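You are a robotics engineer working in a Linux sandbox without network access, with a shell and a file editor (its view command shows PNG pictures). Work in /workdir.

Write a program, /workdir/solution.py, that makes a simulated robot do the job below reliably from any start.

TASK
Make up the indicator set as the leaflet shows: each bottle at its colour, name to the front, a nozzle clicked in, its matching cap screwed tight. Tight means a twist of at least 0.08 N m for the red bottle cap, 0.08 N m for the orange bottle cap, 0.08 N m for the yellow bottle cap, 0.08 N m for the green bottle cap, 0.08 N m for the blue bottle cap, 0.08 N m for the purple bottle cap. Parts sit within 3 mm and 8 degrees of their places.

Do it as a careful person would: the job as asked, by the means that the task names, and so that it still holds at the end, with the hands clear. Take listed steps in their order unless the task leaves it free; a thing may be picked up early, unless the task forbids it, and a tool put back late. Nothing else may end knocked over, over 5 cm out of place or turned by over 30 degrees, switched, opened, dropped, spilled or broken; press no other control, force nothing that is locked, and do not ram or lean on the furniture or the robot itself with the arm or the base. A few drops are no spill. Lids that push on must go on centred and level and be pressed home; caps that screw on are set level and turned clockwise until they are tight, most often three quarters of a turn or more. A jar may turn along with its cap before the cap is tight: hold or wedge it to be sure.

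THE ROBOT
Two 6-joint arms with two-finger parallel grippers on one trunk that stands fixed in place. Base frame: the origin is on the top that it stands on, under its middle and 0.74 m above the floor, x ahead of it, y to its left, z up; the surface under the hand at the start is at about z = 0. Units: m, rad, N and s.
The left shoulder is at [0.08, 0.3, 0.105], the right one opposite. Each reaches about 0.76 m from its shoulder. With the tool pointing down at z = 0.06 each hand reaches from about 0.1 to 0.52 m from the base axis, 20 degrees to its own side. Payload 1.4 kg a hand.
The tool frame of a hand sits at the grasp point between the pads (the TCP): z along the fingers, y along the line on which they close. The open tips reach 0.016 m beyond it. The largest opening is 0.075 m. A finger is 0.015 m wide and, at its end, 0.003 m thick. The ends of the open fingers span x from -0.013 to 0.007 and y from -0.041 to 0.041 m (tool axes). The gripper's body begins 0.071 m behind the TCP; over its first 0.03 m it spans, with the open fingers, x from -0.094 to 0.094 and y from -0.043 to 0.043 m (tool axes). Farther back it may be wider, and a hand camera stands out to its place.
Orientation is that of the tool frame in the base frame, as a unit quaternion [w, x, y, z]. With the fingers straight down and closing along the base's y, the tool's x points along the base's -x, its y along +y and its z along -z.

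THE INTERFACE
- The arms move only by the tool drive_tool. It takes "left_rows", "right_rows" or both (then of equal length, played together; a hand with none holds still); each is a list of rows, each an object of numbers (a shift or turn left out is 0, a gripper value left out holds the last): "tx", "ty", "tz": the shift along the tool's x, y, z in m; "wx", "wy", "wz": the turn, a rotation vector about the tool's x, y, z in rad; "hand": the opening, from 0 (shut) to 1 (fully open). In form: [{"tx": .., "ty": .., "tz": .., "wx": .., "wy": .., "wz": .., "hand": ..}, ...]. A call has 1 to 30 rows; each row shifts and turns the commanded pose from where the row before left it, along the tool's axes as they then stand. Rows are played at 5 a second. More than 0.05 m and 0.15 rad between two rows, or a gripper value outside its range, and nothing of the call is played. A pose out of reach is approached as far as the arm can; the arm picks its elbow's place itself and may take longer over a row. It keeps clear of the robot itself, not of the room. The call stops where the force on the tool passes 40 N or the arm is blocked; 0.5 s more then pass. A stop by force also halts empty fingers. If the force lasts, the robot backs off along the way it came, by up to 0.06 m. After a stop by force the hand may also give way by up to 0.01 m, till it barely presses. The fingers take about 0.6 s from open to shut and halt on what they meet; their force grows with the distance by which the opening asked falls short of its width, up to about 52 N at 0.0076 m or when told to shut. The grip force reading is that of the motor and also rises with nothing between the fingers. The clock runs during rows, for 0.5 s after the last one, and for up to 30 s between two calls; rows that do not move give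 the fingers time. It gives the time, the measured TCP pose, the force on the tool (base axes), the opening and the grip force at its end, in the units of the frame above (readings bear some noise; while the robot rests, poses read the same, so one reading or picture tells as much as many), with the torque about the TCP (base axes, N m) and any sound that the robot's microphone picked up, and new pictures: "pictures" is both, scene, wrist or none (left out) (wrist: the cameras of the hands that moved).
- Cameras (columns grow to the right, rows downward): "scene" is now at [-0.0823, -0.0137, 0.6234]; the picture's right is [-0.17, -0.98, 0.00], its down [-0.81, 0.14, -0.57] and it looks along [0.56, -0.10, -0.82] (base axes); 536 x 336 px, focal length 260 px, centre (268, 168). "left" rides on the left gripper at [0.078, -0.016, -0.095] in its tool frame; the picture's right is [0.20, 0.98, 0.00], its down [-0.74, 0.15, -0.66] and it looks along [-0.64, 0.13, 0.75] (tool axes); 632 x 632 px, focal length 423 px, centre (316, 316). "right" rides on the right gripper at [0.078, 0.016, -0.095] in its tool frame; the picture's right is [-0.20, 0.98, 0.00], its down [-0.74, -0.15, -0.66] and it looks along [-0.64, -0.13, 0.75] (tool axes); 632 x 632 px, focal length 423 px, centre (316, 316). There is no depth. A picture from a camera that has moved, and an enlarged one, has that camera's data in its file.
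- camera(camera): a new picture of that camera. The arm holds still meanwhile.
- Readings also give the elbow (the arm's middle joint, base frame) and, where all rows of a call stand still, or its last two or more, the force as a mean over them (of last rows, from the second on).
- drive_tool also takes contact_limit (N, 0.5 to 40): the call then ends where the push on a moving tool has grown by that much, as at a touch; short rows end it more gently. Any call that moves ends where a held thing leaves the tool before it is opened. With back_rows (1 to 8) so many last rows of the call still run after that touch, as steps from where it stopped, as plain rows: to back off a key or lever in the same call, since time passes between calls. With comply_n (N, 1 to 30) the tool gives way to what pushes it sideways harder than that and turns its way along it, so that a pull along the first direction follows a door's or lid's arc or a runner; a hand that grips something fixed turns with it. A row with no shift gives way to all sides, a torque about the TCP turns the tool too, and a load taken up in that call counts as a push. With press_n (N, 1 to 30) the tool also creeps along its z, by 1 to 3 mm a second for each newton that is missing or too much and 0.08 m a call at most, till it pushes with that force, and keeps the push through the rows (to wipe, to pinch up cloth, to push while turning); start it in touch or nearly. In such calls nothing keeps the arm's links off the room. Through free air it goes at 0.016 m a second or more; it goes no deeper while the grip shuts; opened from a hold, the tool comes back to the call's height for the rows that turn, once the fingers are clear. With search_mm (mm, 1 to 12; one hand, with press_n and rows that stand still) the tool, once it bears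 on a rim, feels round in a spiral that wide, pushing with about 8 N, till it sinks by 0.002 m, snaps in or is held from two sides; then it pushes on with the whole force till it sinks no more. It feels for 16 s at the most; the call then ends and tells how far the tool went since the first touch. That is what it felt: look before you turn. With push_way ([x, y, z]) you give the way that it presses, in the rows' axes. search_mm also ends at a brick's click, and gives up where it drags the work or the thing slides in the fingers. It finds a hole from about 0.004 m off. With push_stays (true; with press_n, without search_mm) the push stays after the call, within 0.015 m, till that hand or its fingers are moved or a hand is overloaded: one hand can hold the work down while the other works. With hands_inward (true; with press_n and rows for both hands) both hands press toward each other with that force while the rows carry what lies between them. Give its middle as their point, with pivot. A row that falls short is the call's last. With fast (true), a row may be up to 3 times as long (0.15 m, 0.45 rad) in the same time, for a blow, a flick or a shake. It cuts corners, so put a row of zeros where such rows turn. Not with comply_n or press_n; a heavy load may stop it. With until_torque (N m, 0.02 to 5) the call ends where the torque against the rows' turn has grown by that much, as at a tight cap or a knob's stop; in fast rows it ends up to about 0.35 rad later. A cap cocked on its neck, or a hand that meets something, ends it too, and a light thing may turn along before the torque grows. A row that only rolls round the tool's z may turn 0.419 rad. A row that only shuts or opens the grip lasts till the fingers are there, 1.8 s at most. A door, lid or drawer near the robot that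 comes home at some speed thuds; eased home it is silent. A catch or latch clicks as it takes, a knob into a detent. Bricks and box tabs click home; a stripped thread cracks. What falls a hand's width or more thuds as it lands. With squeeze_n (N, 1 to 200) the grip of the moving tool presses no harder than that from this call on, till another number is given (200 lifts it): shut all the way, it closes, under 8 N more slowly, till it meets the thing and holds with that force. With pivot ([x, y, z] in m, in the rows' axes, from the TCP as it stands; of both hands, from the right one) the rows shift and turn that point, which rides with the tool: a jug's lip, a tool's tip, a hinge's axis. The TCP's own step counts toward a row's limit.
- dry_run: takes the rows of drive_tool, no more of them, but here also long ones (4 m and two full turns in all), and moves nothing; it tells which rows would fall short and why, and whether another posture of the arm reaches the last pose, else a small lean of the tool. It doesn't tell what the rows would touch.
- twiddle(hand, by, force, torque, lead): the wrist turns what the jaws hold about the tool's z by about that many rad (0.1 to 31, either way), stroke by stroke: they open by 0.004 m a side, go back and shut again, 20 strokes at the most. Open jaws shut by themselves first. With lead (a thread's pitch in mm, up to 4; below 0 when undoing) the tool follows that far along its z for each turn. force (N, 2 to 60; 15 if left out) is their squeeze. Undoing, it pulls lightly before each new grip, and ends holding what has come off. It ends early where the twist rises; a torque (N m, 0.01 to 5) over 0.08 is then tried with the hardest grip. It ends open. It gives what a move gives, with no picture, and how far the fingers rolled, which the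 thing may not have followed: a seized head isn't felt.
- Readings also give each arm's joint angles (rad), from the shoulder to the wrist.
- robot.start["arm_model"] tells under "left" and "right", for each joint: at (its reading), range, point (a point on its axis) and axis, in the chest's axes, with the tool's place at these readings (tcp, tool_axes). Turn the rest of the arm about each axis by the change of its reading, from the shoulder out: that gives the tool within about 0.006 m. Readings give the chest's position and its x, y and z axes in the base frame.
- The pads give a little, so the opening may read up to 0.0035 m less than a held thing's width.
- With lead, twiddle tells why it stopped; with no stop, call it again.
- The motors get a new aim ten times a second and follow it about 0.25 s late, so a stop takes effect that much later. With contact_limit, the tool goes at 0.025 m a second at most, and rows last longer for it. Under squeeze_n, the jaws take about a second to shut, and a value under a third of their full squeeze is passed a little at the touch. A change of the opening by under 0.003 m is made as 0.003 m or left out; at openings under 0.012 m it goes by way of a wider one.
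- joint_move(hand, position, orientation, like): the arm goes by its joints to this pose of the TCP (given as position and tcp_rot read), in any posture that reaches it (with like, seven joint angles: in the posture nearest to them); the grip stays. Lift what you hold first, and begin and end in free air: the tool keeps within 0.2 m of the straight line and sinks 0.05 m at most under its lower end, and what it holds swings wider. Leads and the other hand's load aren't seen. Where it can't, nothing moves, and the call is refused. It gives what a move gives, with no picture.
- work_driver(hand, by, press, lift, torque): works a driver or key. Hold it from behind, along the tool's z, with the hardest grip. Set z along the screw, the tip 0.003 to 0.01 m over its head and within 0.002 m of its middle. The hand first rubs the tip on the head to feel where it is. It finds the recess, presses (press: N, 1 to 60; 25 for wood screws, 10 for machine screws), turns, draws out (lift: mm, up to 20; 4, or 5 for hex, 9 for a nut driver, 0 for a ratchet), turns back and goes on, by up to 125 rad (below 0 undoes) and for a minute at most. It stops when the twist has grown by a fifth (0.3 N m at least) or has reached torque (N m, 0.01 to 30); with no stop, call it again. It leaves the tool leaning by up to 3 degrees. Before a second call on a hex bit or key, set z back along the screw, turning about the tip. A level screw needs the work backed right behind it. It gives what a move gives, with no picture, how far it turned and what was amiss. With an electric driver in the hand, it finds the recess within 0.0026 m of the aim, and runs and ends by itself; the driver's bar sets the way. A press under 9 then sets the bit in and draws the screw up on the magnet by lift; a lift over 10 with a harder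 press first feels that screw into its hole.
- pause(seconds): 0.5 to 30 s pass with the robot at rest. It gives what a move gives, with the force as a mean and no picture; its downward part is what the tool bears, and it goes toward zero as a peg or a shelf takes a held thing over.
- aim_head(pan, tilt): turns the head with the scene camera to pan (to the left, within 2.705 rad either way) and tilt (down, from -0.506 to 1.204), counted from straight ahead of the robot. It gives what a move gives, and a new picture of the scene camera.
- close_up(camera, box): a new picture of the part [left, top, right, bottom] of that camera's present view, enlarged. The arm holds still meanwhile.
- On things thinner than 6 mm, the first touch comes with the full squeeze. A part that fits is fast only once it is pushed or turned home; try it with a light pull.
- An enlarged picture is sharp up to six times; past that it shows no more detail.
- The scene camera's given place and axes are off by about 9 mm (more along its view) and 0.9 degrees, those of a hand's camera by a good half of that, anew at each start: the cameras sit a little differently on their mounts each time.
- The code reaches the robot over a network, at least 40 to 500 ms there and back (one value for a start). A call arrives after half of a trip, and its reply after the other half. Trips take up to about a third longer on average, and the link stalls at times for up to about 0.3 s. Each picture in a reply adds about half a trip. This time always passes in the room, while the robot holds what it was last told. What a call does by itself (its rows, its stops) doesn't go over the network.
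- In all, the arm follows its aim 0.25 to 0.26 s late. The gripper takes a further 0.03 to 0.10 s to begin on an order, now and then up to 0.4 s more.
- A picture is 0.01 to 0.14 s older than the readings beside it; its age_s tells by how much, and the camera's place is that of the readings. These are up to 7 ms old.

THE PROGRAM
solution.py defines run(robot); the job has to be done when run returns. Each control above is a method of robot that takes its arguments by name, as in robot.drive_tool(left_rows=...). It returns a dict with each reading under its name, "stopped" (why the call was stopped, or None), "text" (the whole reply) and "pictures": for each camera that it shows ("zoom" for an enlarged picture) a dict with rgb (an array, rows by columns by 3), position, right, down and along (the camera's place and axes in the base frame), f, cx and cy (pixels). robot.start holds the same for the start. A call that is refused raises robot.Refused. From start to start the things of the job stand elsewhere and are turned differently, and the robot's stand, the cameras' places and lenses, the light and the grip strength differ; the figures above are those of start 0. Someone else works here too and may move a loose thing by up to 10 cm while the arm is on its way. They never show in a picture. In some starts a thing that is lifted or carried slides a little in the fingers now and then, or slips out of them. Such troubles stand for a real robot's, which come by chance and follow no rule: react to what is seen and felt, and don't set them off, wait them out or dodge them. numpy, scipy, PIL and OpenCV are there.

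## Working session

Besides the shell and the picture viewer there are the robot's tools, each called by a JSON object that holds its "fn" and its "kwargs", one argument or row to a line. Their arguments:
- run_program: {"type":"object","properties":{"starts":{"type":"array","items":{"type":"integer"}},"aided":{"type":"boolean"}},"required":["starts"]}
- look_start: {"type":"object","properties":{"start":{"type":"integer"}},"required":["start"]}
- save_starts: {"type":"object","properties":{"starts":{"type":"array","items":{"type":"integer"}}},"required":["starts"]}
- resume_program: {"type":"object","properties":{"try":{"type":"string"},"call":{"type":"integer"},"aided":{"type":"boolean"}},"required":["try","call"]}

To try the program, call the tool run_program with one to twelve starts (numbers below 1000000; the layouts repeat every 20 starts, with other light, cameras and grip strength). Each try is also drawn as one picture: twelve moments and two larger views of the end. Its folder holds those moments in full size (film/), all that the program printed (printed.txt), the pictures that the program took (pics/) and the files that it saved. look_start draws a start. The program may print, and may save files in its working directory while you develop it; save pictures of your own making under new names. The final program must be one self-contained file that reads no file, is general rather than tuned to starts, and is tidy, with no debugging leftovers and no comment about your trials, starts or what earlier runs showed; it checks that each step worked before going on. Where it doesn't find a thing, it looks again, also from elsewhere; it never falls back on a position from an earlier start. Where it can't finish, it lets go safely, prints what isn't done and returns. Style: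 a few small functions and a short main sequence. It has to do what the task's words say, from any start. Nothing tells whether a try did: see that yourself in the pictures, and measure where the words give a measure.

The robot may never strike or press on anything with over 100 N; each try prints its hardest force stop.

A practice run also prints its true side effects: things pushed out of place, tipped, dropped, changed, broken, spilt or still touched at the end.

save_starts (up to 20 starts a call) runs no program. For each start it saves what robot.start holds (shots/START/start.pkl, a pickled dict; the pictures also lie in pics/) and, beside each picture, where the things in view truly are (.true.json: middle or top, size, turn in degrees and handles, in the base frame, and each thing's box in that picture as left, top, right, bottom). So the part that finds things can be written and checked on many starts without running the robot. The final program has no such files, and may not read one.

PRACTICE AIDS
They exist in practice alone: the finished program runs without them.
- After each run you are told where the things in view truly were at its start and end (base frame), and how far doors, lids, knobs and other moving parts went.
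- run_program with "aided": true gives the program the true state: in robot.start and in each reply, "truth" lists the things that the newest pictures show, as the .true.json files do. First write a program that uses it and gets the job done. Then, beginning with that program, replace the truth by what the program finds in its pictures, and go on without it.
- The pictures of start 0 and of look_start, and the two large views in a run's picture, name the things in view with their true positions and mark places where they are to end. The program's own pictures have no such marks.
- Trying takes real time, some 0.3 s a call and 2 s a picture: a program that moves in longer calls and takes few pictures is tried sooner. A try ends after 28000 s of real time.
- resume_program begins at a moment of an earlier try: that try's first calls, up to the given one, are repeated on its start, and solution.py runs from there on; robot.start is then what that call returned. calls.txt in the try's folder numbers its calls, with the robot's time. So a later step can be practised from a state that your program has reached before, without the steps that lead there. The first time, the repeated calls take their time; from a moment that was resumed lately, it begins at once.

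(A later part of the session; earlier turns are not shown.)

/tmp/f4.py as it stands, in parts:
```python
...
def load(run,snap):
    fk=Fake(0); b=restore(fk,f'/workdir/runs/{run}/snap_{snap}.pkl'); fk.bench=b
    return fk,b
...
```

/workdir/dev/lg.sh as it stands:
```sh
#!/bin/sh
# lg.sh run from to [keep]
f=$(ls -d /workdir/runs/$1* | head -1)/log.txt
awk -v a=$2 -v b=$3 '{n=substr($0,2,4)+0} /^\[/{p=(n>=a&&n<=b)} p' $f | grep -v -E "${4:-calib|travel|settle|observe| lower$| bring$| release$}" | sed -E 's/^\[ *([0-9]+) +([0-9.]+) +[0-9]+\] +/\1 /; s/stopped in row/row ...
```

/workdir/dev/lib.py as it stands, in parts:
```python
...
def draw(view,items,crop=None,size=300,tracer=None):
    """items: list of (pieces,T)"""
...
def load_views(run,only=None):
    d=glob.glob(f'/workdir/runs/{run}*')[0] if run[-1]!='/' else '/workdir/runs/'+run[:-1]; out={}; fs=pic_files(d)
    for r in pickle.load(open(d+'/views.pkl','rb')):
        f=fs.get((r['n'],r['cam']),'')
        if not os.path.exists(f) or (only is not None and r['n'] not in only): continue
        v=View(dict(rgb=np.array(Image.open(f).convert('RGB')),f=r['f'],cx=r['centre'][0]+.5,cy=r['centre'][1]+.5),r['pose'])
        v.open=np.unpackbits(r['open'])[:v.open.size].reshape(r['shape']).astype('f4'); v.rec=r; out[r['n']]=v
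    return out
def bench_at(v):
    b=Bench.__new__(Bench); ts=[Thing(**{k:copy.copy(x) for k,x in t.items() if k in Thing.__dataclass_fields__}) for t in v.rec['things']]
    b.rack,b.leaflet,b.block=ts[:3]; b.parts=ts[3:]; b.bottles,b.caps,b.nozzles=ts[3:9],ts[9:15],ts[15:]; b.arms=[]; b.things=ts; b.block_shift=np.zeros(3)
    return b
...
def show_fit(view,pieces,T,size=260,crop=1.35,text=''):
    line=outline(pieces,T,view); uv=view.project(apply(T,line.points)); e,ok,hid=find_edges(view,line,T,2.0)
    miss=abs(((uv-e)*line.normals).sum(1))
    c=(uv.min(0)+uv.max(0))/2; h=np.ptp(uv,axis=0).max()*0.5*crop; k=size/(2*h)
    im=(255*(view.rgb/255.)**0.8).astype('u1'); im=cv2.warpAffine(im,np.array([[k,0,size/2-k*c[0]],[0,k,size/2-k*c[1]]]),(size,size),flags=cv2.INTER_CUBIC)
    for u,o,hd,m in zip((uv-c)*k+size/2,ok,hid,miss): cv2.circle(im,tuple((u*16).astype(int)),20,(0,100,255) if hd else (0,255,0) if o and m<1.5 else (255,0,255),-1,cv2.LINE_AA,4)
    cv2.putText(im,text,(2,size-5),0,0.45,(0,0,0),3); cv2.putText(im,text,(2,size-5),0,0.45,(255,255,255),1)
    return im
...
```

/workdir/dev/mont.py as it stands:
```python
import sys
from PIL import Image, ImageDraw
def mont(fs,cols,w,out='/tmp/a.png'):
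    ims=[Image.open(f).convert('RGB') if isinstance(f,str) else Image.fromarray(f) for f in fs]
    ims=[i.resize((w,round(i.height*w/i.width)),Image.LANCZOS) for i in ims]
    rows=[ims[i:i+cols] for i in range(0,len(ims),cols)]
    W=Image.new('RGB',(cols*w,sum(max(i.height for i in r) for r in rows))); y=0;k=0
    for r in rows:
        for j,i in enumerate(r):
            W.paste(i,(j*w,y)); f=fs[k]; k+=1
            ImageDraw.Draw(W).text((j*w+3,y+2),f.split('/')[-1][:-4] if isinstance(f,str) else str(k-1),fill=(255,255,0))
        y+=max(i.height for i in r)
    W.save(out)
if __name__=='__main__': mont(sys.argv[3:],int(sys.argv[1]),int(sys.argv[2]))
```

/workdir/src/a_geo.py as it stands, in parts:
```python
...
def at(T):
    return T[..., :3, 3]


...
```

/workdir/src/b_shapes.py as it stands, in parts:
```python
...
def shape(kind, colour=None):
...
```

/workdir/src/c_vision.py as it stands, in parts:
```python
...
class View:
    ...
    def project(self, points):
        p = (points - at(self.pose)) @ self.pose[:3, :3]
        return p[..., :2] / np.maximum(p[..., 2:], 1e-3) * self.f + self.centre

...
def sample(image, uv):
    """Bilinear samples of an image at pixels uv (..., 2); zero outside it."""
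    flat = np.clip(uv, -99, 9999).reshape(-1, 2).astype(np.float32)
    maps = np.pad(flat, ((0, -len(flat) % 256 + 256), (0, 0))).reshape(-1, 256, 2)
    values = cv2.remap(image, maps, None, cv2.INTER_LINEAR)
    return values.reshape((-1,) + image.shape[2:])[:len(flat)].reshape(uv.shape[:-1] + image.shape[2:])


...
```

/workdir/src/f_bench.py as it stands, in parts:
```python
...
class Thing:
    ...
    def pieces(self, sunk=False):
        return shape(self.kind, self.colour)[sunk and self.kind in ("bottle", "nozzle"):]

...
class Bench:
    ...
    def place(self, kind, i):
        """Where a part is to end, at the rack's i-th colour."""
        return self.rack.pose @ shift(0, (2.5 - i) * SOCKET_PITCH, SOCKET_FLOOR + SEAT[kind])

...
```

View /workdir/runs/049_start140/film.png

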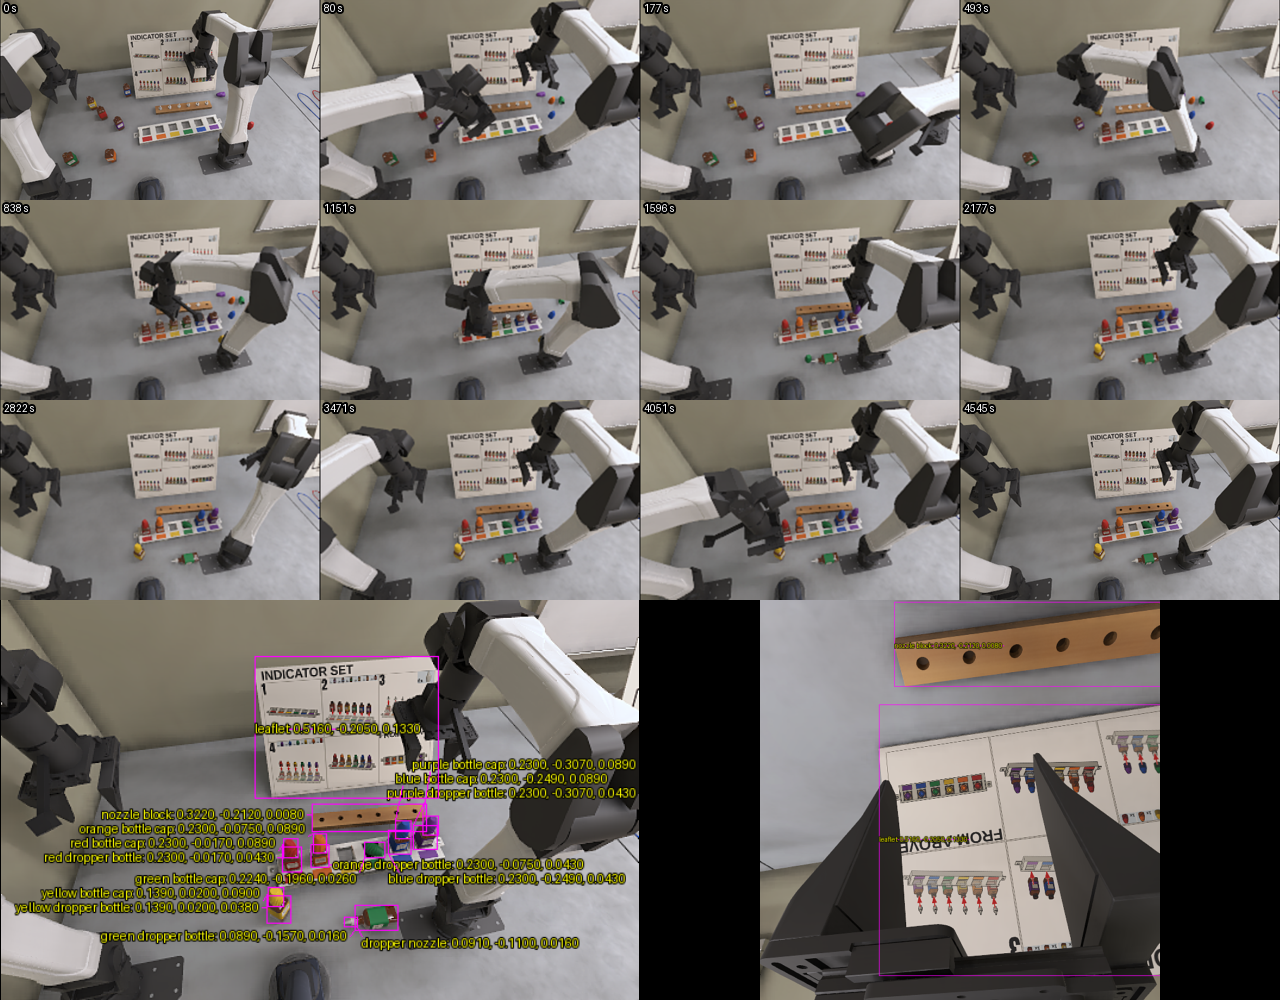

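```bash
cd /workdir && W=230 dev/lg.sh 049_start140 564 608 'travel|observe| lower$| release$'; echo; W=230 dev/lg.sh 049_start140 748 770 'travel|observe| lower$| release$'; echo GOOD; W=230 dev/lg.sh 049_start140 612 626 'travel|observe| lower$| release$'
```

```text
564 plan green cap (99.9,-119.1,0.0 h120 l0.0) [0. 0. 0. 0.] right cost 0.37 (99.9,-119.1,22.0 h-120 l180.0) spot None cpu 0.1
564 pick green cap
567 calib right 36 jump [-0.4 -0.1 -0.1 | 0.1 -0.0 -0.0] resid [-0.3 -0.0 -0.1 | 0.0 -0.0 -0.0] sd [0.53 0.64 0.82 0.27 0.25 0.21]
567 settle 0 [1.3 -1.8 2.7 | -0.1 0.0 -1.1] -> [1.3 -1.8 2.7 | -0.1 0.0 -1.1]
568 right {'cl': 4} tool (98.5,-118.5,19.0 h-120 l179.8) w39.6 F [0.7, -0.8, -0.3] g 0.0 stop: row 16 TOUCH {}
570 settle 2 [0.6 0.6 -6.0 | -0.2 0.1 -0.7] -> [0.0 -0.6 -0.6 | -0.3 -0.1 -0.0]
571 right {'squeeze_n': 30} tool (98.2,-119.0,22.6 h-119 l179.8) w23.7 F [-0.2, -1.0, -0.9] g 31.1 
572 bring
575 calib right 37 jump [0.3 0.1 0.0 | -0.0 -0.1 -0.1] resid [0.2 0.1 0.0 | -0.0 -0.1 -0.1] sd [0.66 0.56 0.43 0.22 0.29 0.07]
575 hold [ 1.   0.1 -2.3  0.  -5.2  0. ] foot [0.8 0.6 2.4 | 2.5 -4.6 0.0] score 0.76 shown 0.47
575 feel_in 4
576 settle 1 [1.4 0.7 0.0 | 2.6 -4.9 0.5] -> [0.0 0.4 0.0 | 0.4 -0.6 0.1]
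577 right {'cl': 5} tool (227.2,-193.3,110.6 h-151 l175.3) w23.7 F [0.6, -0.2, 0.1] g 30.4 
578 settle 1 [0.5 0.4 4.5 | 0.3 -0.4 0.0] -> [-0.1 0.2 0.2 | -0.0 -0.0 -0.4]
579 right {'cl': 5} tool (226.1,-193.9,99.7 h-151 l174.7) w23.7 F [0.5, -0.4, 1.9] g 30.7 stop: row 5 TOUCH {}
580 right {'search_mm': 4, 'press_n': 5} tool (226.3,-193.4,98.8 h-151 l176.1) w23.7 F [-0.6, -1.0, 7.5] g 30.6 stop:  {'went': [-0.0003, 0.0001, -0.0005]}
581 bring
583 calib right 38 jump [0.5 0.4 0.1 | 0.0 -0.1 0.0] resid [0.4 0.4 0.1 | 0.0 -0.1 0.0] sd [0.7  0.47 0.29 0.16 0.31 0.06]
583 hold [ 1.1 -0.   0.4  0.  -5.5 -0. ] foot [0.8 0.0 -0.3 | 0.0 -5.5 0.0] score 0.71 shown 0.47
583 feel_in 7
584 settle 1 [-0.3 2.2 0.0 | -0.0 -5.3 0.9] -> [-1.5 0.5 -0.1 | 0.1 -1.0 -0.4]
585 right {'cl': 5} tool (228.6,-193.4,113.8 h179 l169.6) w23.7 F [0.3, 0.9, 4.1] g 30.8 
587 settle 2 [0.7 0.8 7.5 | 0.3 -0.3 0.0] -> [1.1 0.4 6.4 | 0.6 -0.7 -0.3]
588 right {'cl': 5} tool (226.9,-194.1,114.0 h179 l169.8) w23.7 F [-1.2, 0.0, -0.6] g 30.6 stop: row 3 TOUCH {}
589 right {'search_mm': 7, 'press_n': 5} tool (223.7,-196.1,114.0 h179 l171.2) w23.7 F [3.3, 1.0, 6.4] g 30.6 stop:  {'went': [-0.0029, -0.0022, 0.0003]}
590 bring
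592 calib right 39 jump [0.4 0.2 0.2 | -0.0 -0.0 0.0] resid [0.4 0.2 0.2 | -0.0 -0.0 0.0] sd [0.6  0.75 0.67 0.32 0.25 0.17]
592 hold [-0.1  0.  -0.1 -0.   0.5 -0. ] foot [0.0 0.1 0.1 | 0.5 -0.0 -0.0] score 0.70 shown 0.51
592 feel_in 7
592 settle 0 [-0.1 -0.9 0.0 | -0.4 0.7 0.4] -> [-0.1 -0.9 0.0 | -0.4 0.7 0.4]
593 right {'cl': 5} tool (226.1,-197.0,113.7 h89 l169.8) w23.7 F [-0.8, -1.0, 0.9] g 30.8 stop: row 9 TOUCH {}
594 right {'search_mm': 7, 'press_n': 5} tool (229.2,-196.6,111.5 h90 l166.0) w23.7 F [-1.4, -1.6, 6.1] g 30.5 stop:  {'went': [0.003, 0.0006, -0.0013]}
595 FAIL set_in the green cap does not go into its place
595 FAIL screw_cap the green cap does not go into its place
595 recover
595 put_down
595 bring
598 calib right 40 jump [0.2 0.4 0.2 | -0.0 0.0 0.1] resid [0.2 0.3 0.1 | -0.0 0.0 0.1] sd [0.46 0.58 0.74 0.25 0.29 0.22]
598 hold [ 1.4  0.1 -2.5  0.  -4.8  0. ] foot [0.7 -0.5 2.6 | -3.5 -3.4 -0.0] score 0.70 shown 0.44
599 settle 1 [-0.4 1.5 0.0 | -3.2 -3.2 -0.2] -> [-1.3 -0.0 -1.0 | -0.7 -0.6 0.5]
600 right {'cl': 5} tool (102.4,-118.6,43.8 h135 l164.7) w23.7 F [-0.9, 0.4, 1.2] g 31.1 stop: row 10 TOUCH {}
600 FAIL put_down the green cap cannot be got down to the table
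601 put_down
601 bring
604 calib right 41 jump [-0.3 -0.4 -0.2 | -0.1 0.0 0.0] resid [-0.3 -0.3 -0.2 | -0.1 0.0 0.0] sd [0.63 0.65 0.81 0.3  0.27 0.24]
604 hold [-0.2  0.2  0.2  0.   0.1  0. ] foot [-0.0 0.2 -0.2 | -0.1 0.0 -0.0] score 0.95 shown 0.44
604 settle 0 [0.5 0.0 0.0 | 0.5 0.2 -0.2] -> [0.5 0.0 0.0 | 0.5 0.2 -0.2]
605 right {'cl': 5} tool (99.8,-89.9,30.7 h-120 l179.6) w23.7 F [0.1, 0.2, 0.9] g 30.6 
605 settle 0 [0.5 2.0 2.9 | 0.3 -0.4 0.2] -> [0.5 2.0 2.9 | 0.3 -0.4 0.2]
606 right {'cl': 5} tool (99.5,-90.7,26.7 h-120 l179.9) w23.7 F [-0.6, -0.6, 0.3] g 31.1 stop: row 3 TOUCH {}
608 screw_cap 4
608 set_in blue cap
608 plan blue cap (235.8,-416.8,-0.0 h1 l0.0) [0. 0. 0. 0.] right cost 0.35 (235.8,-416.8,22.0 h151 l180.0) spot None cpu 0.1
608 pick blue cap

748 bring
751 calib right 50 jump [-0.2 0.3 -0.0 | -0.0 0.0 0.0] resid [-0.2 0.3 -0.0 | -0.0 0.0 0.0] sd [0.67 0.48 0.31 0.18 0.3  0.06]
751 hold [ 1.   0.1 -2.6  0.  -5.7  0. ] foot [1.2 0.4 2.6 | 1.4 -5.5 0.0] score 0.95 shown 0.47
751 feel_in 4
753 settle 2 [0.1 -1.6 0.0 | 1.3 -5.7 0.0] -> [0.3 -0.1 0.2 | 0.2 -0.3 -0.2]
754 right {'cl': 5} tool (228.6,-136.5,110.1 h-166 l174.1) w23.8 F [-1.4, 0.8, 0.8] g 30.5 
755 settle 1 [0.2 -0.7 4.0 | -0.2 0.2 -0.3] -> [0.0 -0.3 -0.5 | 0.0 0.2 -0.3]
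756 right {'cl': 5} tool (227.1,-136.2,100.8 h-166 l174.1) w23.8 F [-0.3, -0.5, 0.6] g 30.8 stop: row 6 TOUCH {}
757 right {'search_mm': 4, 'press_n': 5} tool (226.9,-135.3,99.1 h-165 l175.3) w23.7 F [-0.2, -1.6, 5.0] g 29.9 stop:  {'went': [-0.0004, -0.0001, -0.0007]}
758 bring
760 calib right 51 jump [0.5 0.4 -0.2 | 0.0 -0.1 0.0] resid [0.4 0.4 -0.1 | 0.0 -0.1 0.0] sd [0.71 0.45 0.28 0.15 0.31 0.06]
760 hold [-0.2  0.1  0.2 -0.1 -1.3  0. ] foot [0.6 0.2 -0.3 | 0.1 -1.3 -0.0] score 0.81 shown 0.47
760 feel_in 7
760 settle 0 [1.0 1.6 0.0 | -0.2 -1.0 0.5] -> [1.0 1.6 0.0 | -0.2 -1.0 0.5]
761 right {'cl': 5} tool (226.9,-136.3,114.6 h179 l173.4) w23.7 F [0.1, -0.1, -0.8] g 30.2 stop: row 9 TOUCH {}
762 right {'search_mm': 7, 'press_n': 5} tool (224.3,-139.2,114.5 h179 l173.2) w23.7 F [2.7, 0.3, 6.5] g 30.6 stop:  {'went': [-0.0025, -0.0031, 0.0005]}
763 bring
765 calib right 52 jump [0.0 0.6 -0.1 | 0.0 -0.0 -0.1] resid [-0.0 0.6 -0.1 | 0.0 0.0 -0.1] sd [0.71 0.46 0.28 0.16 0.31 0.06]
765 hold [ 0.   0.1  0.4  0.2 -0.8  0. ] foot [0.2 0.0 -0.4 | -0.3 -0.8 0.0] score 1.00 shown 0.47
765 feel_in 7
766 settle 1 [1.1 -0.4 0.0 | -0.9 -1.1 -0.2] -> [-0.5 2.3 2.3 | 0.2 -0.4 0.2]
767 right {'cl': 5} tool (227.5,-136.7,114.6 h179 l172.2) w23.7 F [0.6, 0.4, 0.0] g 30.4 stop: row 9 TOUCH {}
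768 right {'search_mm': 7, 'press_n': 5} tool (224.6,-139.1,114.1 h180 l171.8) w23.7 F [2.8, 0.5, 9.8] g 31.0 stop:  {'went': [-0.0027, -0.0031, 0.0004]}
769 FAIL set_in the yellow cap does not go into its place
769 FAIL screw_cap the yellow cap does not go into its place
769 recover
769 put_down
769 bring
GOOD
612 settle 1 [2.7 -1.4 5.4 | -0.5 -0.4 -1.0] -> [-0.5 0.2 0.3 | -0.1 0.1 -0.4]
613 right {'cl': 4} tool (233.4,-416.5,18.8 h152 l179.8) w39.6 F [-0.3, -0.3, 0.3] g 0.1 stop: row 15 TOUCH {}
615 settle 2 [-1.1 0.9 -6.0 | 0.1 0.1 -0.1] -> [0.2 -0.1 -1.4 | 0.1 0.3 -0.0]
616 right {'squeeze_n': 30} tool (235.1,-417.6,21.0 h152 l179.9) w24.1 F [0.2, -0.2, 0.3] g 29.9 
617 bring
620 calib right 42 jump [-0.1 0.1 -0.1 | -0.0 -0.0 0.1] resid [-0.1 0.1 -0.1 | -0.0 -0.0 0.1] sd [0.68 0.56 0.41 0.22 0.31 0.08]
620 hold [-0.3 -0.1 -0.7 -0.1 -1.6 -0. ] foot [0.9 0.2 0.6 | 0.5 -1.5 0.0] score 0.71 shown 0.47
620 feel_in 4
621 settle 1 [-0.3 -2.2 0.0 | 0.2 -1.3 0.5] -> [-0.6 0.5 0.3 | -0.1 -0.4 0.2]
622 right {'cl': 5} tool (225.9,-250.7,110.2 h-166 l178.6) w24.1 F [-1.4, -0.9, -0.1] g 30.4 
624 settle 2 [0.7 1.2 3.8 | -0.0 -0.2 0.0] -> [0.2 0.2 -1.0 | -0.1 0.1 0.2]
625 right {'cl': 5} tool (225.2,-251.9,97.9 h-166 l178.7) w24.1 F [-1.0, -0.2, 1.3] g 30.4 stop: row 6 TOUCH {}
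```

```bash
cd /workdir && W=200 dev/lg.sh 049_start145 444 493 'travel|observe| lower$| release$'
```

```text
444 right {'squeeze_n': 30} tool (206.0,-288.8,23.0 h136 l179.8) w24.0 F [0.8, -0.6, -0.1] g 26.8 
445 bring
448 calib right 22 jump [-0.2 0.4 0.0 | -0.1 0.0 0.2] resid [-0.2 0.4 0.0 | -0.1 0.0 0.2] sd [0.64 0.62 0.74 0.27 0.3  0.09]
448 hold [ 0.5  0.   0.9  0.2 -1.   0. ] foot [-0.1 0.0 -0.9 | -0.8 -0.6 -0.0] score 1.00 shown 0.56
448 feel_in 4
450 settle 2 [-0.5 -0.8 0.0 | -1.1 -0.6 0.3] -> [0.5 0.4 -1.2 | -0.1 -0.0 -0.0]
451 right {'cl': 5} tool (280.6,19.3,111.6 h135 l179.0) w24.0 F [1.4, 1.6, 0.1] g 27.1 
452 settle 1 [0.8 0.4 1.7 | -0.0 -0.0 -0.2] -> [0.4 -0.1 -0.9 | -0.1 0.2 0.2]
453 right {'cl': 5} tool (280.1,17.9,99.5 h136 l179.0) w24.0 F [-0.1, 0.3, 0.1] g 26.8 stop: row 7 TOUCH {}
455 take_hold yellow cap
458 calib left 25 jump [-0.1 -0.6 0.0 | 0.0 0.0 -0.1] resid [-0.1 -0.5 0.0 | 0.0 0.0 -0.1] sd [0.68 0.54 0.73 0.24 0.32 0.1 ]
458 settle 0 [-0.7 2.0 0.2 | -0.2 0.2 -0.2] -> [-0.7 2.0 0.2 | -0.2 0.2 -0.2]
459 left {'cl': 8} tool (279.0,17.0,95.5 h-157 l169.8) w41.0 F [0.2, -0.2, 0.5] g 0.0 
462 settle 3 [1.2 -1.8 2.7 | -0.0 -0.2 0.1] -> [-0.1 -0.6 -1.2 | 0.2 0.1 0.0]
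463 left {'squeeze_n': 30} tool (277.7,18.4,91.5 h-157 l169.9) w23.5 F [-0.1, 0.9, -0.6] g 26.8 
464 left {'until_torque': 0.2, 'press_n': 3} tool (280.7,20.4,89.6 h16 l170.2) w23.5 F [-0.4, 0.7, 2.5] g 27.0 
464 stroke 26 (np.int64(25), False) [-0.1 0.7 -3.3 | -0.8 -0.4 0.7]
469 settle 3 [-1.1 -1.1 -5.2 | 0.5 0.3 -1.1] -> [-0.3 0.2 1.5 | -0.2 -0.1 0.1]
470 left {'squeeze_n': 30} tool (277.5,19.4,95.1 h-157 l170.1) w23.8 F [-0.9, -0.9, -0.3] g 26.3 
471 left {'until_torque': 0.2, 'press_n': 3} tool (281.1,20.0,93.6 h16 l169.7) w23.8 F [-0.7, 0.5, 3.6] g 26.3 
471 stroke 26 (np.int64(25), False) [0.3 0.2 0.8 | -1.2 -0.1 0.7]
475 settle 2 [0.0 -1.7 -4.5 | 0.3 -0.2 -0.9] -> [0.2 0.5 0.1 | 0.2 -0.1 0.1]
476 left {'squeeze_n': 30} tool (277.7,19.5,94.5 h-157 l169.8) w24.0 F [-1.2, 1.4, -0.5] g 26.6 
477 left {'until_torque': 0.2, 'press_n': 3} tool (280.8,20.0,93.2 h16 l169.7) w24.0 F [-1.3, -0.2, 3.9] g 26.7 
477 stroke 26 (np.int64(25), False) [0.0 0.2 0.4 | -1.2 -0.1 0.7]
481 settle 2 [-0.6 -1.1 -2.9 | -0.2 0.1 -0.8] -> [-0.2 0.1 -1.1 | 0.1 0.1 -0.1]
482 left {'squeeze_n': 30} tool (278.2,19.0,94.4 h-157 l169.9) w24.0 F [-0.4, -0.4, 0.3] g 26.4 
483 left {'until_torque': 0.2, 'press_n': 3} tool (279.4,20.4,93.3 h40 l169.2) w24.0 F [0.1, -0.8, -0.3] g 26.7 stop: row 23 the torque grew by the amount asked; the com {}
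483 stroke 26 (np.int64(22), True) [-1.1 0.1 0.5 | -1.2 0.0 2.4]
486 settle 1 [-1.5 -1.1 -0.8 | -0.1 0.3 -0.7] -> [-0.3 -0.8 -0.6 | -0.1 -0.2 -0.1]
487 left {'squeeze_n': 30} tool (278.2,18.7,92.3 h-157 l170.0) w23.5 F [-0.1, -0.4, 0.0] g 26.6 
488 left {'until_torque': 0.2, 'press_n': 3} tool (278.5,18.5,92.3 h-159 l170.0) w23.8 F [0.3, 0.0, 0.4] g 27.3 stop: row 3 the torque grew by the amount asked; the comm {}
488 stroke 26 (np.int64(0), True) [0.7 -0.3 -0.5 | -0.1 -0.1 -2.1]
492 calib left 26 jump [0.7 0.4 0.2 | 0.0 -0.1 0.2] resid [0.6 -0.2 0.2 | 0.1 -0.1 0.1] sd [0.68 0.54 0.74 0.24 0.32 0.1 ]
492 SNAP screw_cap2
492 screw_cap 3
492 set_in green cap
492 plan green cap (402.1,-367.5,0.0 h-1 l0.0) [0. 0. 0. 0.] right cost 1.11 (402.1,-367.5,22.0 h164 l180.0) spot None cpu 0.1
492 pick green cap
```

```bash
cd /workdir && cat > /tmp/f24.py <<'E'
import sys; sys.path.insert(0,'/workdir/dev')
from lib import *
ims=[]
V=load_views('049_start140/',set(range(560,610))|set(range(745,800))|{620})
for n in (575,583,592,598,604,620,751,760,765):
    v=V[n]; b=bench_at(v); part=b.things[v.rec['load']]
    ims.append(show_fit(v,part.pieces(),part.pose,380,2.6,str(n)))
mont(ims,5,380)
E
python3 /tmp/f24.py
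```

```text
(no output)
```

View /tmp/a.png

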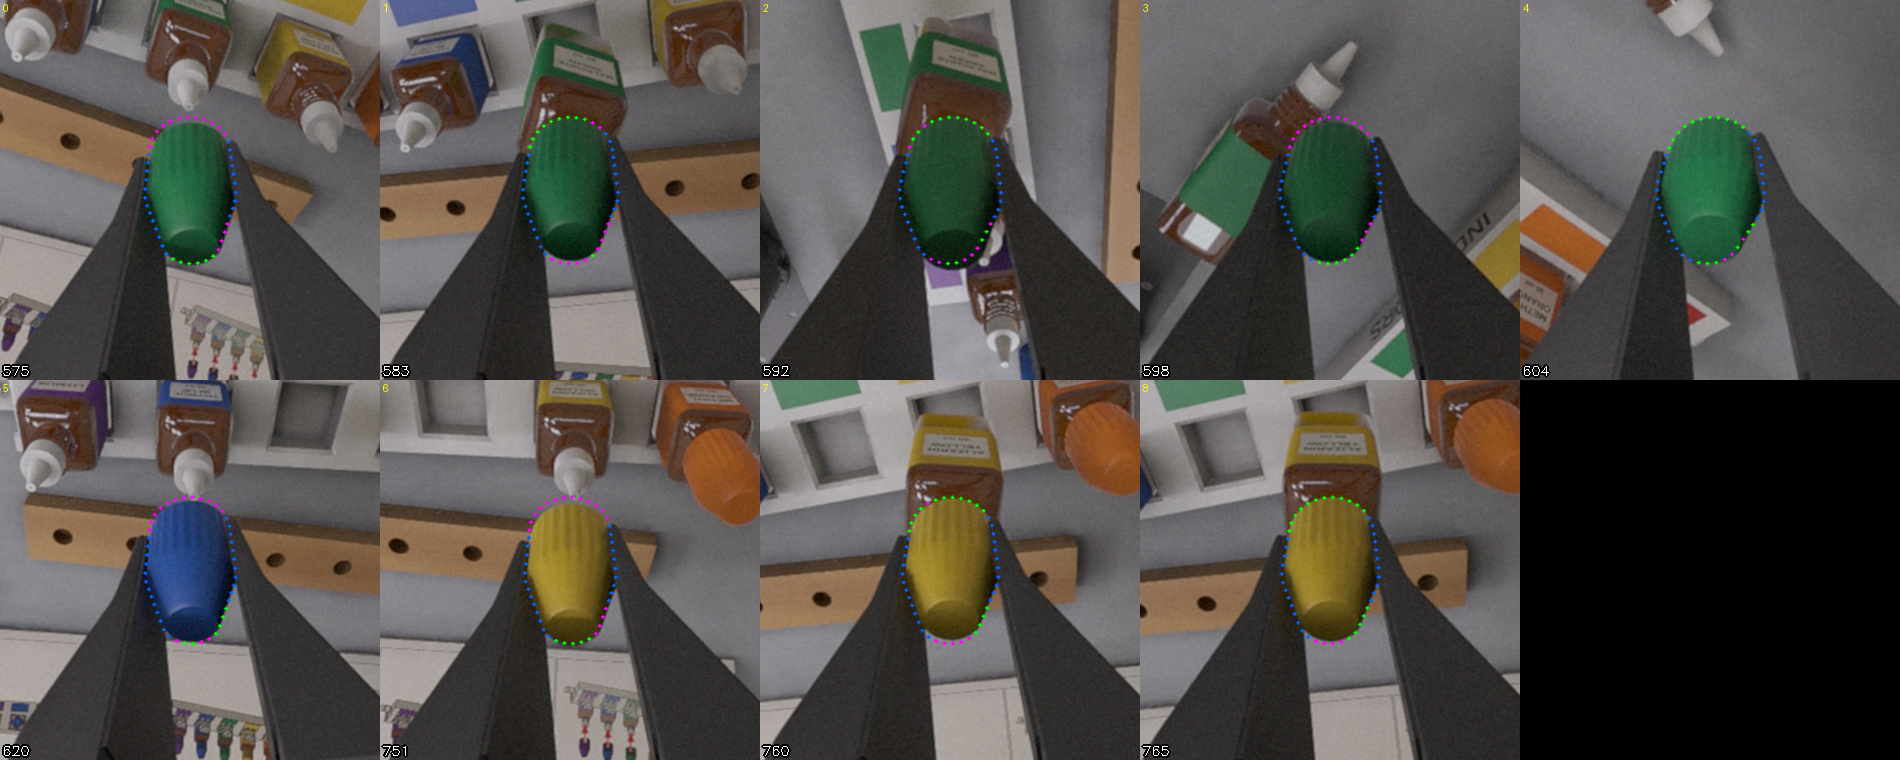

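```bash
cd /workdir && cat > /tmp/f25.py <<'E'
import sys; sys.path.insert(0,'/workdir/dev')
from lib import *
ims=[]
V=load_views('049_start145/',set(range(440,800)))
for n,v in V.items():
    b=bench_at(v); T=b.place('cap',2); part=b.caps[2]; bt=b.bottles[2]
    uv=v.project(at(T))
    if not (0<uv[0]<v.rgb.shape[1] and 0<uv[1]<v.rgb.shape[0]) or sample(v.open,uv[None])[0]<0.5: continue
    im=draw(v,[(bt.pieces(True),bt.pose),(part.pieces(),T)],2.2,310); cv2.putText(im,f"{n} {v.rec['cam']}",(2,300),0,0.6,(255,255,255),2); ims.append(im)
mont(ims,6,310)
E
python3 /tmp/f25.py; W=200 dev/lg.sh 049_start145 667 770 'travel|observe| lower$| release$|settle'
```

```text
667 calib right 29 jump [0.3 -0.3 -0.1 | 0.0 -0.1 -0.1] resid [-0.0 0.4 -0.2 | 0.1 -0.0 -0.1] sd [0.66 0.7  0.81 0.29 0.3  0.11]
667 SNAP screw_cap5
667 screw_cap 1
667 set_in orange cap
667 plan orange cap (549.6,-280.9,12.5 h2 l90.0) [0. 0. 0. 0.] right cost 9.10 (559.5,-280.5,21.0 h-178 l160.0) spot (270.0,-282.7,12.5 h-60 l90.0) cpu 1.8
667 pick orange cap
672 right {'cl': 4} tool (558.9,-280.5,18.4 h-179 l160.1) w40.5 F [-0.2, 0.0, -0.4] g 0.0 stop: row 15 TOUCH {}
676 right {'squeeze_n': 30} tool (556.4,-280.6,23.3 h-179 l160.1) w23.8 F [0.0, 0.2, -0.9] g 25.4 
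677 put_down
677 bring
680 hold [-0.6 -0.1 -0.2 -0.   1.1 -0.1] foot [0.1 -0.3 0.6 | 0.9 0.6 0.1] score 1.00 shown 0.56
681 right {'cl': 5} tool (272.7,-291.1,32.5 h119 l158.8) w23.8 F [-0.6, 0.1, 0.9] g 25.2 
682 right {'cl': 5} tool (274.0,-290.4,24.8 h120 l158.7) w23.8 F [-0.4, 0.1, 0.3] g 26.2 stop: row 5 TOUCH {}
684 plan orange cap (269.9,-283.4,12.5 h-60 l90.0) [0. 0. 0. 0.] right cost 5.67 (278.6,-298.5,20.3 h120 l150.0) spot (160.0,-30.0,2.0 h60 l15.0) cpu 2.0
684 pick orange cap
688 right {'cl': 4} tool (280.2,-298.1,20.1 h120 l150.1) w39.8 F [1.6, -0.6, -0.2] g 0.1 stop: row 15 TOUCH {}
691 right {'squeeze_n': 30} tool (280.2,-298.0,20.3 h121 l149.7) w24.3 F [0.1, -1.0, 0.7] g 25.5 
692 put_down
692 bring
695 hold [ 0. -0. -0.  0. -0.  0.] foot [0.0 0.0 0.0 | 0.0 -0.0 -0.0] score 0.48 shown 0.51
697 right {'cl': 5} tool (156.9,-32.7,31.4 h-119 l135.3) w24.3 F [0.9, -0.5, 0.9] g 25.7 
698 right {'cl': 5} tool (157.3,-31.0,24.0 h-119 l134.8) w24.3 F [0.5, 0.6, 1.0] g 26.2 stop: row 5 TOUCH {}
700 plan orange cap (158.8,-28.5,0.0 h60 l0.0) [0. 0. 0. 0.] left cost 1.08 (158.8,-28.5,22.0 h105 l180.0) spot None cpu 0.1
700 pick orange cap
705 calib left 27 jump [-0.5 0.1 0.0 | -0.0 0.0 -0.0] resid [-0.5 0.1 0.0 | -0.0 0.0 -0.0] sd [0.41 0.5  0.74 0.3  0.22 0.17]
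706 left {'cl': 4} tool (158.8,-30.3,18.9 h105 l179.8) w40.8 F [-0.2, -0.1, 0.0] g 0.0 stop: row 15 TOUCH {}
709 left {'squeeze_n': 30} tool (157.5,-27.4,23.9 h106 l179.7) w23.8 F [-0.3, 1.3, -0.9] g 26.4 
710 bring
713 calib left 28 jump [0.2 -0.0 -0.2 | 0.1 -0.1 -0.0] resid [0.2 -0.0 -0.1 | 0.1 -0.1 -0.0] sd [0.68 0.53 0.4  0.21 0.3  0.07]
713 hold [-0.1 -0.1  0.3 -0.1 -2.  -0. ] foot [0.9 -0.3 -0.3 | -0.5 -1.9 -0.0] score 0.96 shown 0.51
713 feel_in 4
715 left {'cl': 5} tool (280.2,79.1,112.7 h166 l178.1) w23.8 F [0.0, 0.8, -0.2] g 26.4 
721 left {'cl': 5} tool (279.4,77.0,100.2 h165 l178.5) w23.8 F [0.5, 0.9, 0.2] g 26.7 stop: row 7 TOUCH {}
723 take_hold orange cap
725 calib left 29 jump [-0.2 0.5 0.3 | 0.2 0.1 -0.0] resid [-0.1 0.5 0.3 | 0.1 0.1 -0.0] sd [0.7  0.75 0.78 0.31 0.31 0.13]
726 left {'cl': 8} tool (279.6,78.2,93.9 h-112 l179.8) w39.8 F [0.0, 0.1, 0.3] g 0.1 
730 left {'squeeze_n': 30} tool (278.8,77.9,92.3 h-112 l179.9) w24.0 F [0.7, 0.3, 0.6] g 26.8 
731 left {'until_torque': 0.2, 'press_n': 3} tool (278.2,77.7,90.4 h23 l179.8) w24.0 F [-1.1, 0.3, 2.8] g 25.8 
731 stroke 31 (np.int64(30), False) [-0.7 0.3 -2.6 | 0.1 -0.1 0.5]
736 left {'squeeze_n': 30} tool (278.5,78.0,92.7 h-112 l179.9) w23.8 F [-0.8, -0.5, 0.2] g 27.3 
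737 left {'until_torque': 0.2, 'press_n': 3} tool (278.1,78.5,90.7 h24 l179.5) w23.8 F [0.5, 0.2, 3.2] g 27.1 
737 stroke 31 (np.int64(30), False) [-0.8 1.1 -2.3 | -0.4 -0.1 0.7]
746 left {'squeeze_n': 30} tool (279.0,76.5,93.5 h-112 l179.9) w24.3 F [-0.7, 1.9, 0.4] g 26.3 
747 left {'until_torque': 0.2, 'press_n': 3} tool (279.9,79.0,91.2 h24 l179.7) w24.0 F [0.0, -0.2, 4.3] g 27.4 
747 stroke 31 (np.int64(30), False) [1.0 1.7 -1.8 | 0.1 -0.3 0.7]
752 left {'squeeze_n': 30} tool (278.5,78.6,92.8 h-112 l179.8) w23.5 F [0.3, 0.4, 0.3] g 26.3 
753 left {'until_torque': 0.2, 'press_n': 3} tool (279.1,78.6,92.4 h-164 l179.3) w23.5 F [0.5, 0.5, -0.4] g 26.2 stop: row 8 the torque grew by the amount asked; the comm {}
753 stroke 31 (np.int64(7), True) [0.2 1.3 -0.6 | -0.7 0.1 0.4]
757 left {'squeeze_n': 30} tool (278.4,77.5,93.1 h-112 l180.0) w24.0 F [-0.4, 0.2, -0.4] g 27.2 
758 left {'until_torque': 0.2, 'press_n': 3} tool (278.5,77.1,93.2 h-114 l179.4) w24.0 F [0.7, -0.4, -0.2] g 28.4 stop: row 3 the torque grew by the amount asked; the comm {}
758 stroke 31 (np.int64(0), True) [-0.5 -0.2 0.2 | -0.4 0.3 -2.2]
762 calib left 30 jump [0.2 -0.7 -0.2 | -0.1 -0.0 0.0] resid [0.0 -0.2 0.1 | 0.1 0.1 -0.0] sd [0.7  0.74 0.8  0.31 0.31 0.14]
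762 SNAP screw_cap1
763 END
```

View /tmp/a.png

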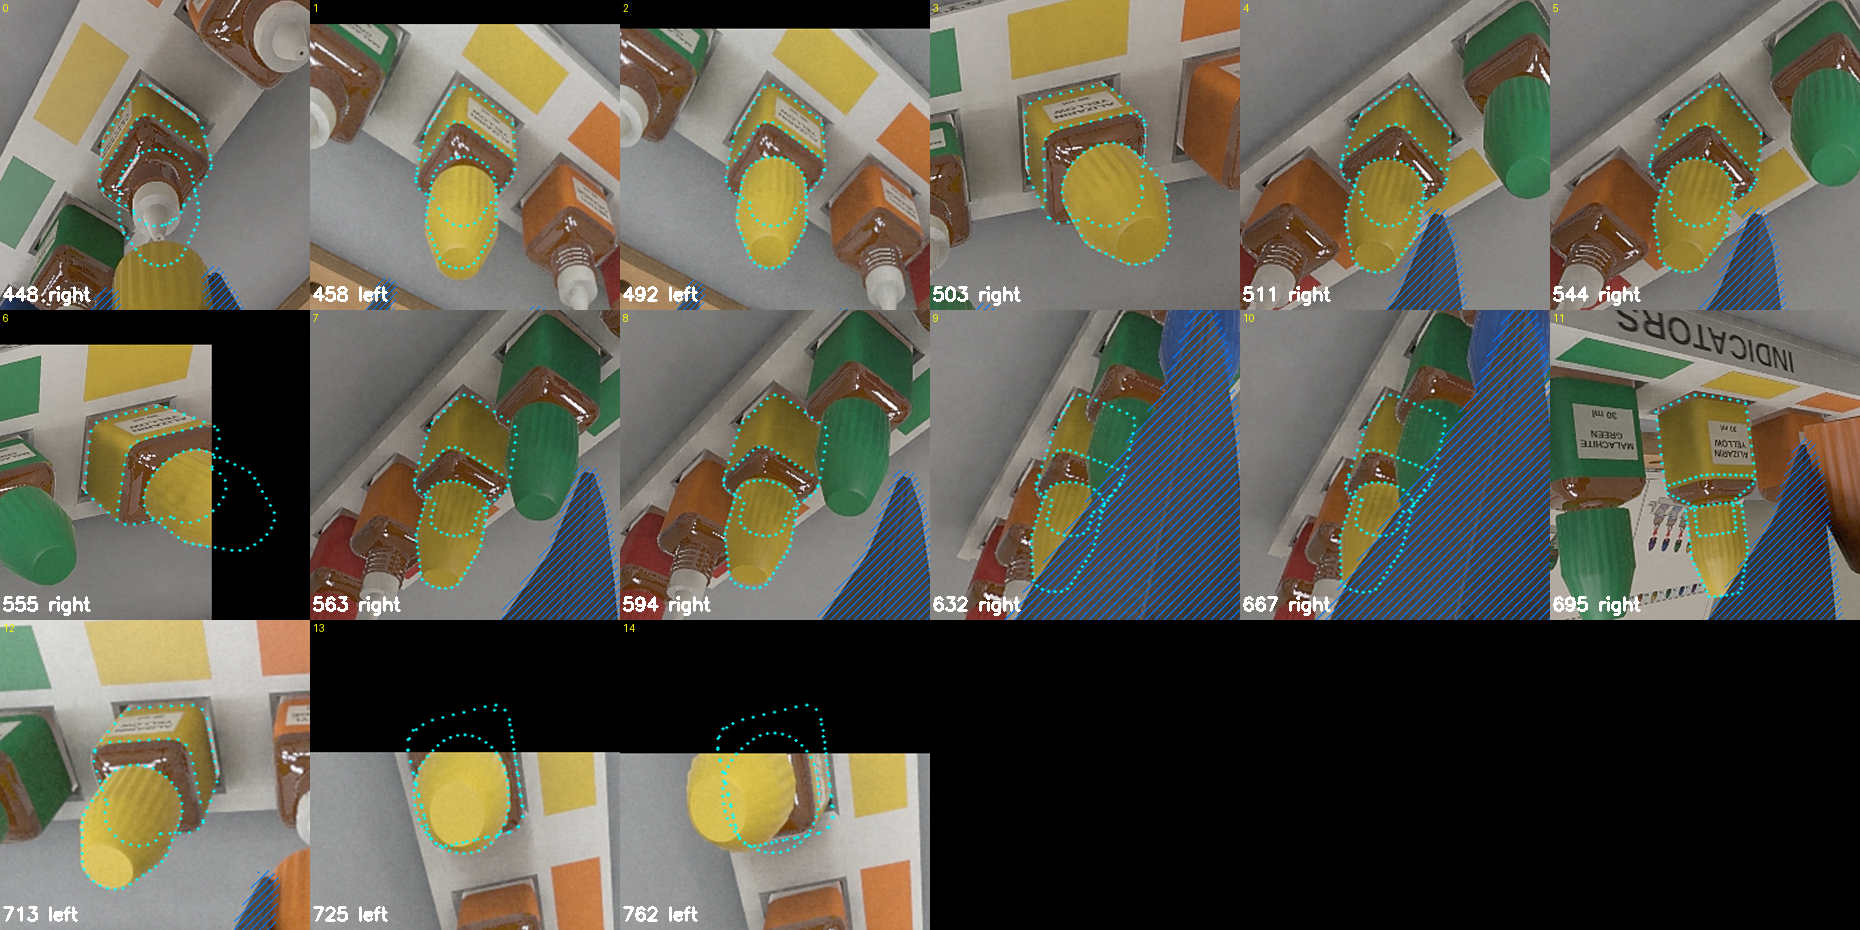

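```bash
cd /workdir && W=200 dev/lg.sh 049_start145 723 763 'xxx' | grep -E "settle|travel"; python3 - <<'E'
import pickle,numpy as np
st,rs=pickle.load(open('runs/049_start145/replies.pkl','rb'))
for n,c,a,r in rs:
    if 724<=n<=763:
        extra=[l for l in r['text'].split('\n') if ':' not in l or not l.startswith(('left_','right_','chest','head','clock'))]
        print(n,r['clock'],list(a),r['left_position'],r['left_gripper_width'],r['left_ft_force'],r['left_joint angles'][6] if 'left_joint angles' in r else '',r.get('heard'),' | '.join(e[:90] for e in extra if 'joints allow' not in e))
E
tail -c 600 runs/049_start145/calls.txt; ls runs/049_start145/film
```

```text
724 travel left 1 [ -38.    7.   91.   82.   -2. -107.] [0.1 -1.8 2.5 | 0.3 0.8 -0.2] cpu 0.0
725 settle 0 [-0.4 -2.0 2.7 | 0.5 0.8 -0.4] -> [-0.4 -2.0 2.7 | 0.5 0.8 -0.4]
729 settle 3 [0.7 0.8 0.9 | -0.0 -0.2 0.3] -> [-0.4 0.5 -0.7 | 0.1 0.3 -0.1]
735 settle 2 [-0.5 -1.5 -4.5 | 0.2 0.4 -8.3] -> [0.5 0.2 0.0 | 0.0 -0.0 -0.2]
745 settle 6 [-0.5 -2.1 -4.4 | 0.3 -0.0 -8.3] -> [0.2 -0.7 0.5 | 0.1 -0.1 -0.2]
751 settle 2 [-0.6 -4.0 -5.7 | 0.1 0.5 -8.9] -> [-0.1 0.3 0.4 | -0.2 -0.1 0.1]
756 settle 1 [-1.2 -1.5 -1.2 | 0.2 -0.1 -0.9] -> [-0.3 -0.0 0.2 | -0.1 -0.2 -0.3]
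763 travel left 1 [ 0. -6. 92. 83.  0.  0.] [0.7 -1.2 0.2 | 0.1 -0.3 0.2] cpu 0.0
724 1411.8 [] [0.284, 0.0746, 0.1523] 0.0398 [0.0, -0.6, 1.9] 1.873 None 
725 1412.6 ['pictures'] [0.284, 0.0744, 0.1522] 0.0398 [0.3, -0.8, 0.3] 1.873 None 
726 1416.3 ['contact_limit'] [0.2852, 0.0767, 0.0905] 0.0398 [0.0, 0.1, 0.3] 1.881 None 
727 1417.1 [] [0.2849, 0.0765, 0.0902] 0.0398 [1.3, -1.3, 0.6] 1.88 None 
728 1417.9 [] [0.2835, 0.0757, 0.0901] 0.0398 [-1.5, 0.9, -0.3] 1.874 None 
729 1418.7 [] [0.2835, 0.076, 0.0888] 0.0398 [-0.6, 1.0, -0.4] 1.874 None 
730 1420.3 ['squeeze_n'] [0.2832, 0.0753, 0.0889] 0.024 [0.7, 0.3, 0.6] 1.874 None 
731 1427.0 ['until_torque', 'press_n', 'push_way'] [0.2821, 0.0758, 0.0907] 0.024 [-1.1, 0.3, 2.8] -1.77 None 
732 1428.0 [] [0.283, 0.0754, 0.0895] 0.041 [-0.3, -0.1, 0.5] -1.775 None 
733 1434.7 [] [0.2836, 0.0743, 0.0851] 0.041 [0.3, -0.9, -0.6] 1.731 None 
734 1435.7 [] [0.2858, 0.0752, 0.089] 0.041 [0.2, -0.3, 0.9] 1.859 None 
735 1436.5 [] [0.2844, 0.0755, 0.0896] 0.041 [2.5, -1.6, 0.6] 1.873 None 
736 1438.1 ['squeeze_n'] [0.2839, 0.0765, 0.0893] 0.0238 [-0.8, -0.5, 0.2] 1.876 None 
737 1444.8 ['until_torque', 'press_n', 'push_way'] [0.282, 0.0765, 0.091] 0.0238 [0.5, 0.2, 3.2] -1.772 None 
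738 1445.8 [] [0.2822, 0.0764, 0.0899] 0.0408 [0.0, 0.6, 0.5] -1.772 None 
739 1452.5 [] [0.2838, 0.0736, 0.0852] 0.0408 [1.8, -1.0, 0.5] 1.737 None 
740 1453.5 [] [0.2862, 0.0758, 0.0883] 0.0408 [1.0, 0.3, 1.1] 1.852 None 
741 1454.4 [] [0.2851, 0.0765, 0.09] 0.0408 [0.4, -0.7, -0.4] 1.878 None 
742 1455.2 [] [0.2825, 0.0759, 0.0891] 0.0408 [0.2, -1.1, -0.1] 1.883 None 
743 1456.0 [] [0.2825, 0.0757, 0.0894] 0.0408 [-0.4, -0.8, -0.3] 1.878 None 
744 1456.8 [] [0.2829, 0.0757, 0.09] 0.0408 [0.6, 1.4, -0.3] 1.873 None 
745 1457.6 [] [0.2836, 0.0741, 0.0901] 0.0408 [-0.7, 0.7, 0.0] 1.876 None 
746 1459.0 ['squeeze_n'] [0.2835, 0.0739, 0.0901] 0.0243 [-0.7, 1.9, 0.4] 1.876 None 
747 1465.6 ['until_torque', 'press_n', 'push_way'] [0.2838, 0.0771, 0.0915] 0.024 [0.0, -0.2, 4.3] -1.772 None 
748 1467.0 [] [0.2835, 0.0771, 0.0918] 0.041 [-0.2, -0.4, 1.1] -1.77 None 
749 1473.7 [] [0.2835, 0.0717, 0.0839] 0.041 [0.5, -0.5, 0.1] 1.726 None 
750 1474.7 [] [0.2844, 0.0747, 0.0878] 0.041 [1.5, 0.1, 0.0] 1.859 None 
751 1475.5 [] [0.2844, 0.0761, 0.09] 0.041 [0.5, 1.0, -0.6] 1.878 None 
752 1477.3 ['squeeze_n'] [0.2841, 0.0771, 0.0894] 0.0235 [0.3, 0.4, 0.3] 1.874 None 
753 1479.9 ['until_torque', 'press_n', 'push_way'] [0.2826, 0.075, 0.0895] 0.0235 [0.5, 0.5, -0.4] 0.981 None stopped in row 8 (left hand): the torque grew by the amount asked; the commanded pose is n
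754 1480.9 [] [0.2828, 0.0752, 0.0894] 0.0405 [0.8, -0.6, -0.2] 0.981 None 
755 1483.1 [] [0.2833, 0.0743, 0.0884] 0.0405 [0.3, -1.1, -0.9] 1.868 None 
756 1483.9 [] [0.2842, 0.0758, 0.0898] 0.0405 [0.1, -0.7, 0.7] 1.873 None 
757 1485.3 ['squeeze_n'] [0.2839, 0.0759, 0.0897] 0.024 [-0.4, 0.2, -0.4] 1.883 None 
758 1486.3 ['until_torque', 'press_n', 'push_way'] [0.2839, 0.0756, 0.0897] 0.024 [0.7, -0.4, -0.2] 1.834 None stopped in row 3 (left hand): the torque grew by the amount asked; the commanded pose is n
759 1487.3 [] [0.2835, 0.0761, 0.0892] 0.041 [0.7, 0.7, -0.4] 1.833 None 
760 1488.2 [] [0.285, 0.0762, 0.0892] 0.041 [1.3, -0.3, 0.5] 1.88 None 
761 1489.6 [] [0.2842, 0.0755, 0.1481] 0.041 [-0.8, 0.5, -0.9] 1.876 None 
762 1490.4 ['pictures'] [0.2842, 0.0751, 0.1492] 0.041 [-0.1, 0.6, -1.2] 1.876 None 
763 1493.3 [] [0.297, 0.2988, 0.2008] 0.041 [1.1, -0.7, 1.4] 0.009 None 
739 1452.5 s drive_tool
740 1453.5 s drive_tool
741 1454.4 s drive_tool
742 1455.2 s drive_tool
743 1456.0 s drive_tool
744 1456.8 s drive_tool
745 1457.6 s drive_tool
746 1459.0 s drive_tool
747 1465.6 s drive_tool
748 1467.0 s drive_tool
749 1473.7 s drive_tool
750 1474.7 s drive_tool
751 1475.5 s drive_tool
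752 1477.3 s drive_tool
753 1479.9 s drive_tool
754 1480.9 s drive_tool
755 1483.1 s drive_tool
756 1483.9 s drive_tool
757 1485.3 s drive_tool
758 1486.3 s drive_tool
759 1487.3 s drive_tool
760 1488.2 s drive_tool
761 1489.6 s drive_tool
762 1490.4 s drive_tool
763 1493.3 s drive_tool
00_0s.png
01_52s.png
02_88s.png
03_143s.png
04_237s.png
05_339s.png
06_530s.png
07_692s.png
08_858s.png
09_1059s.png
10_1246s.png
11_1493s.png
```

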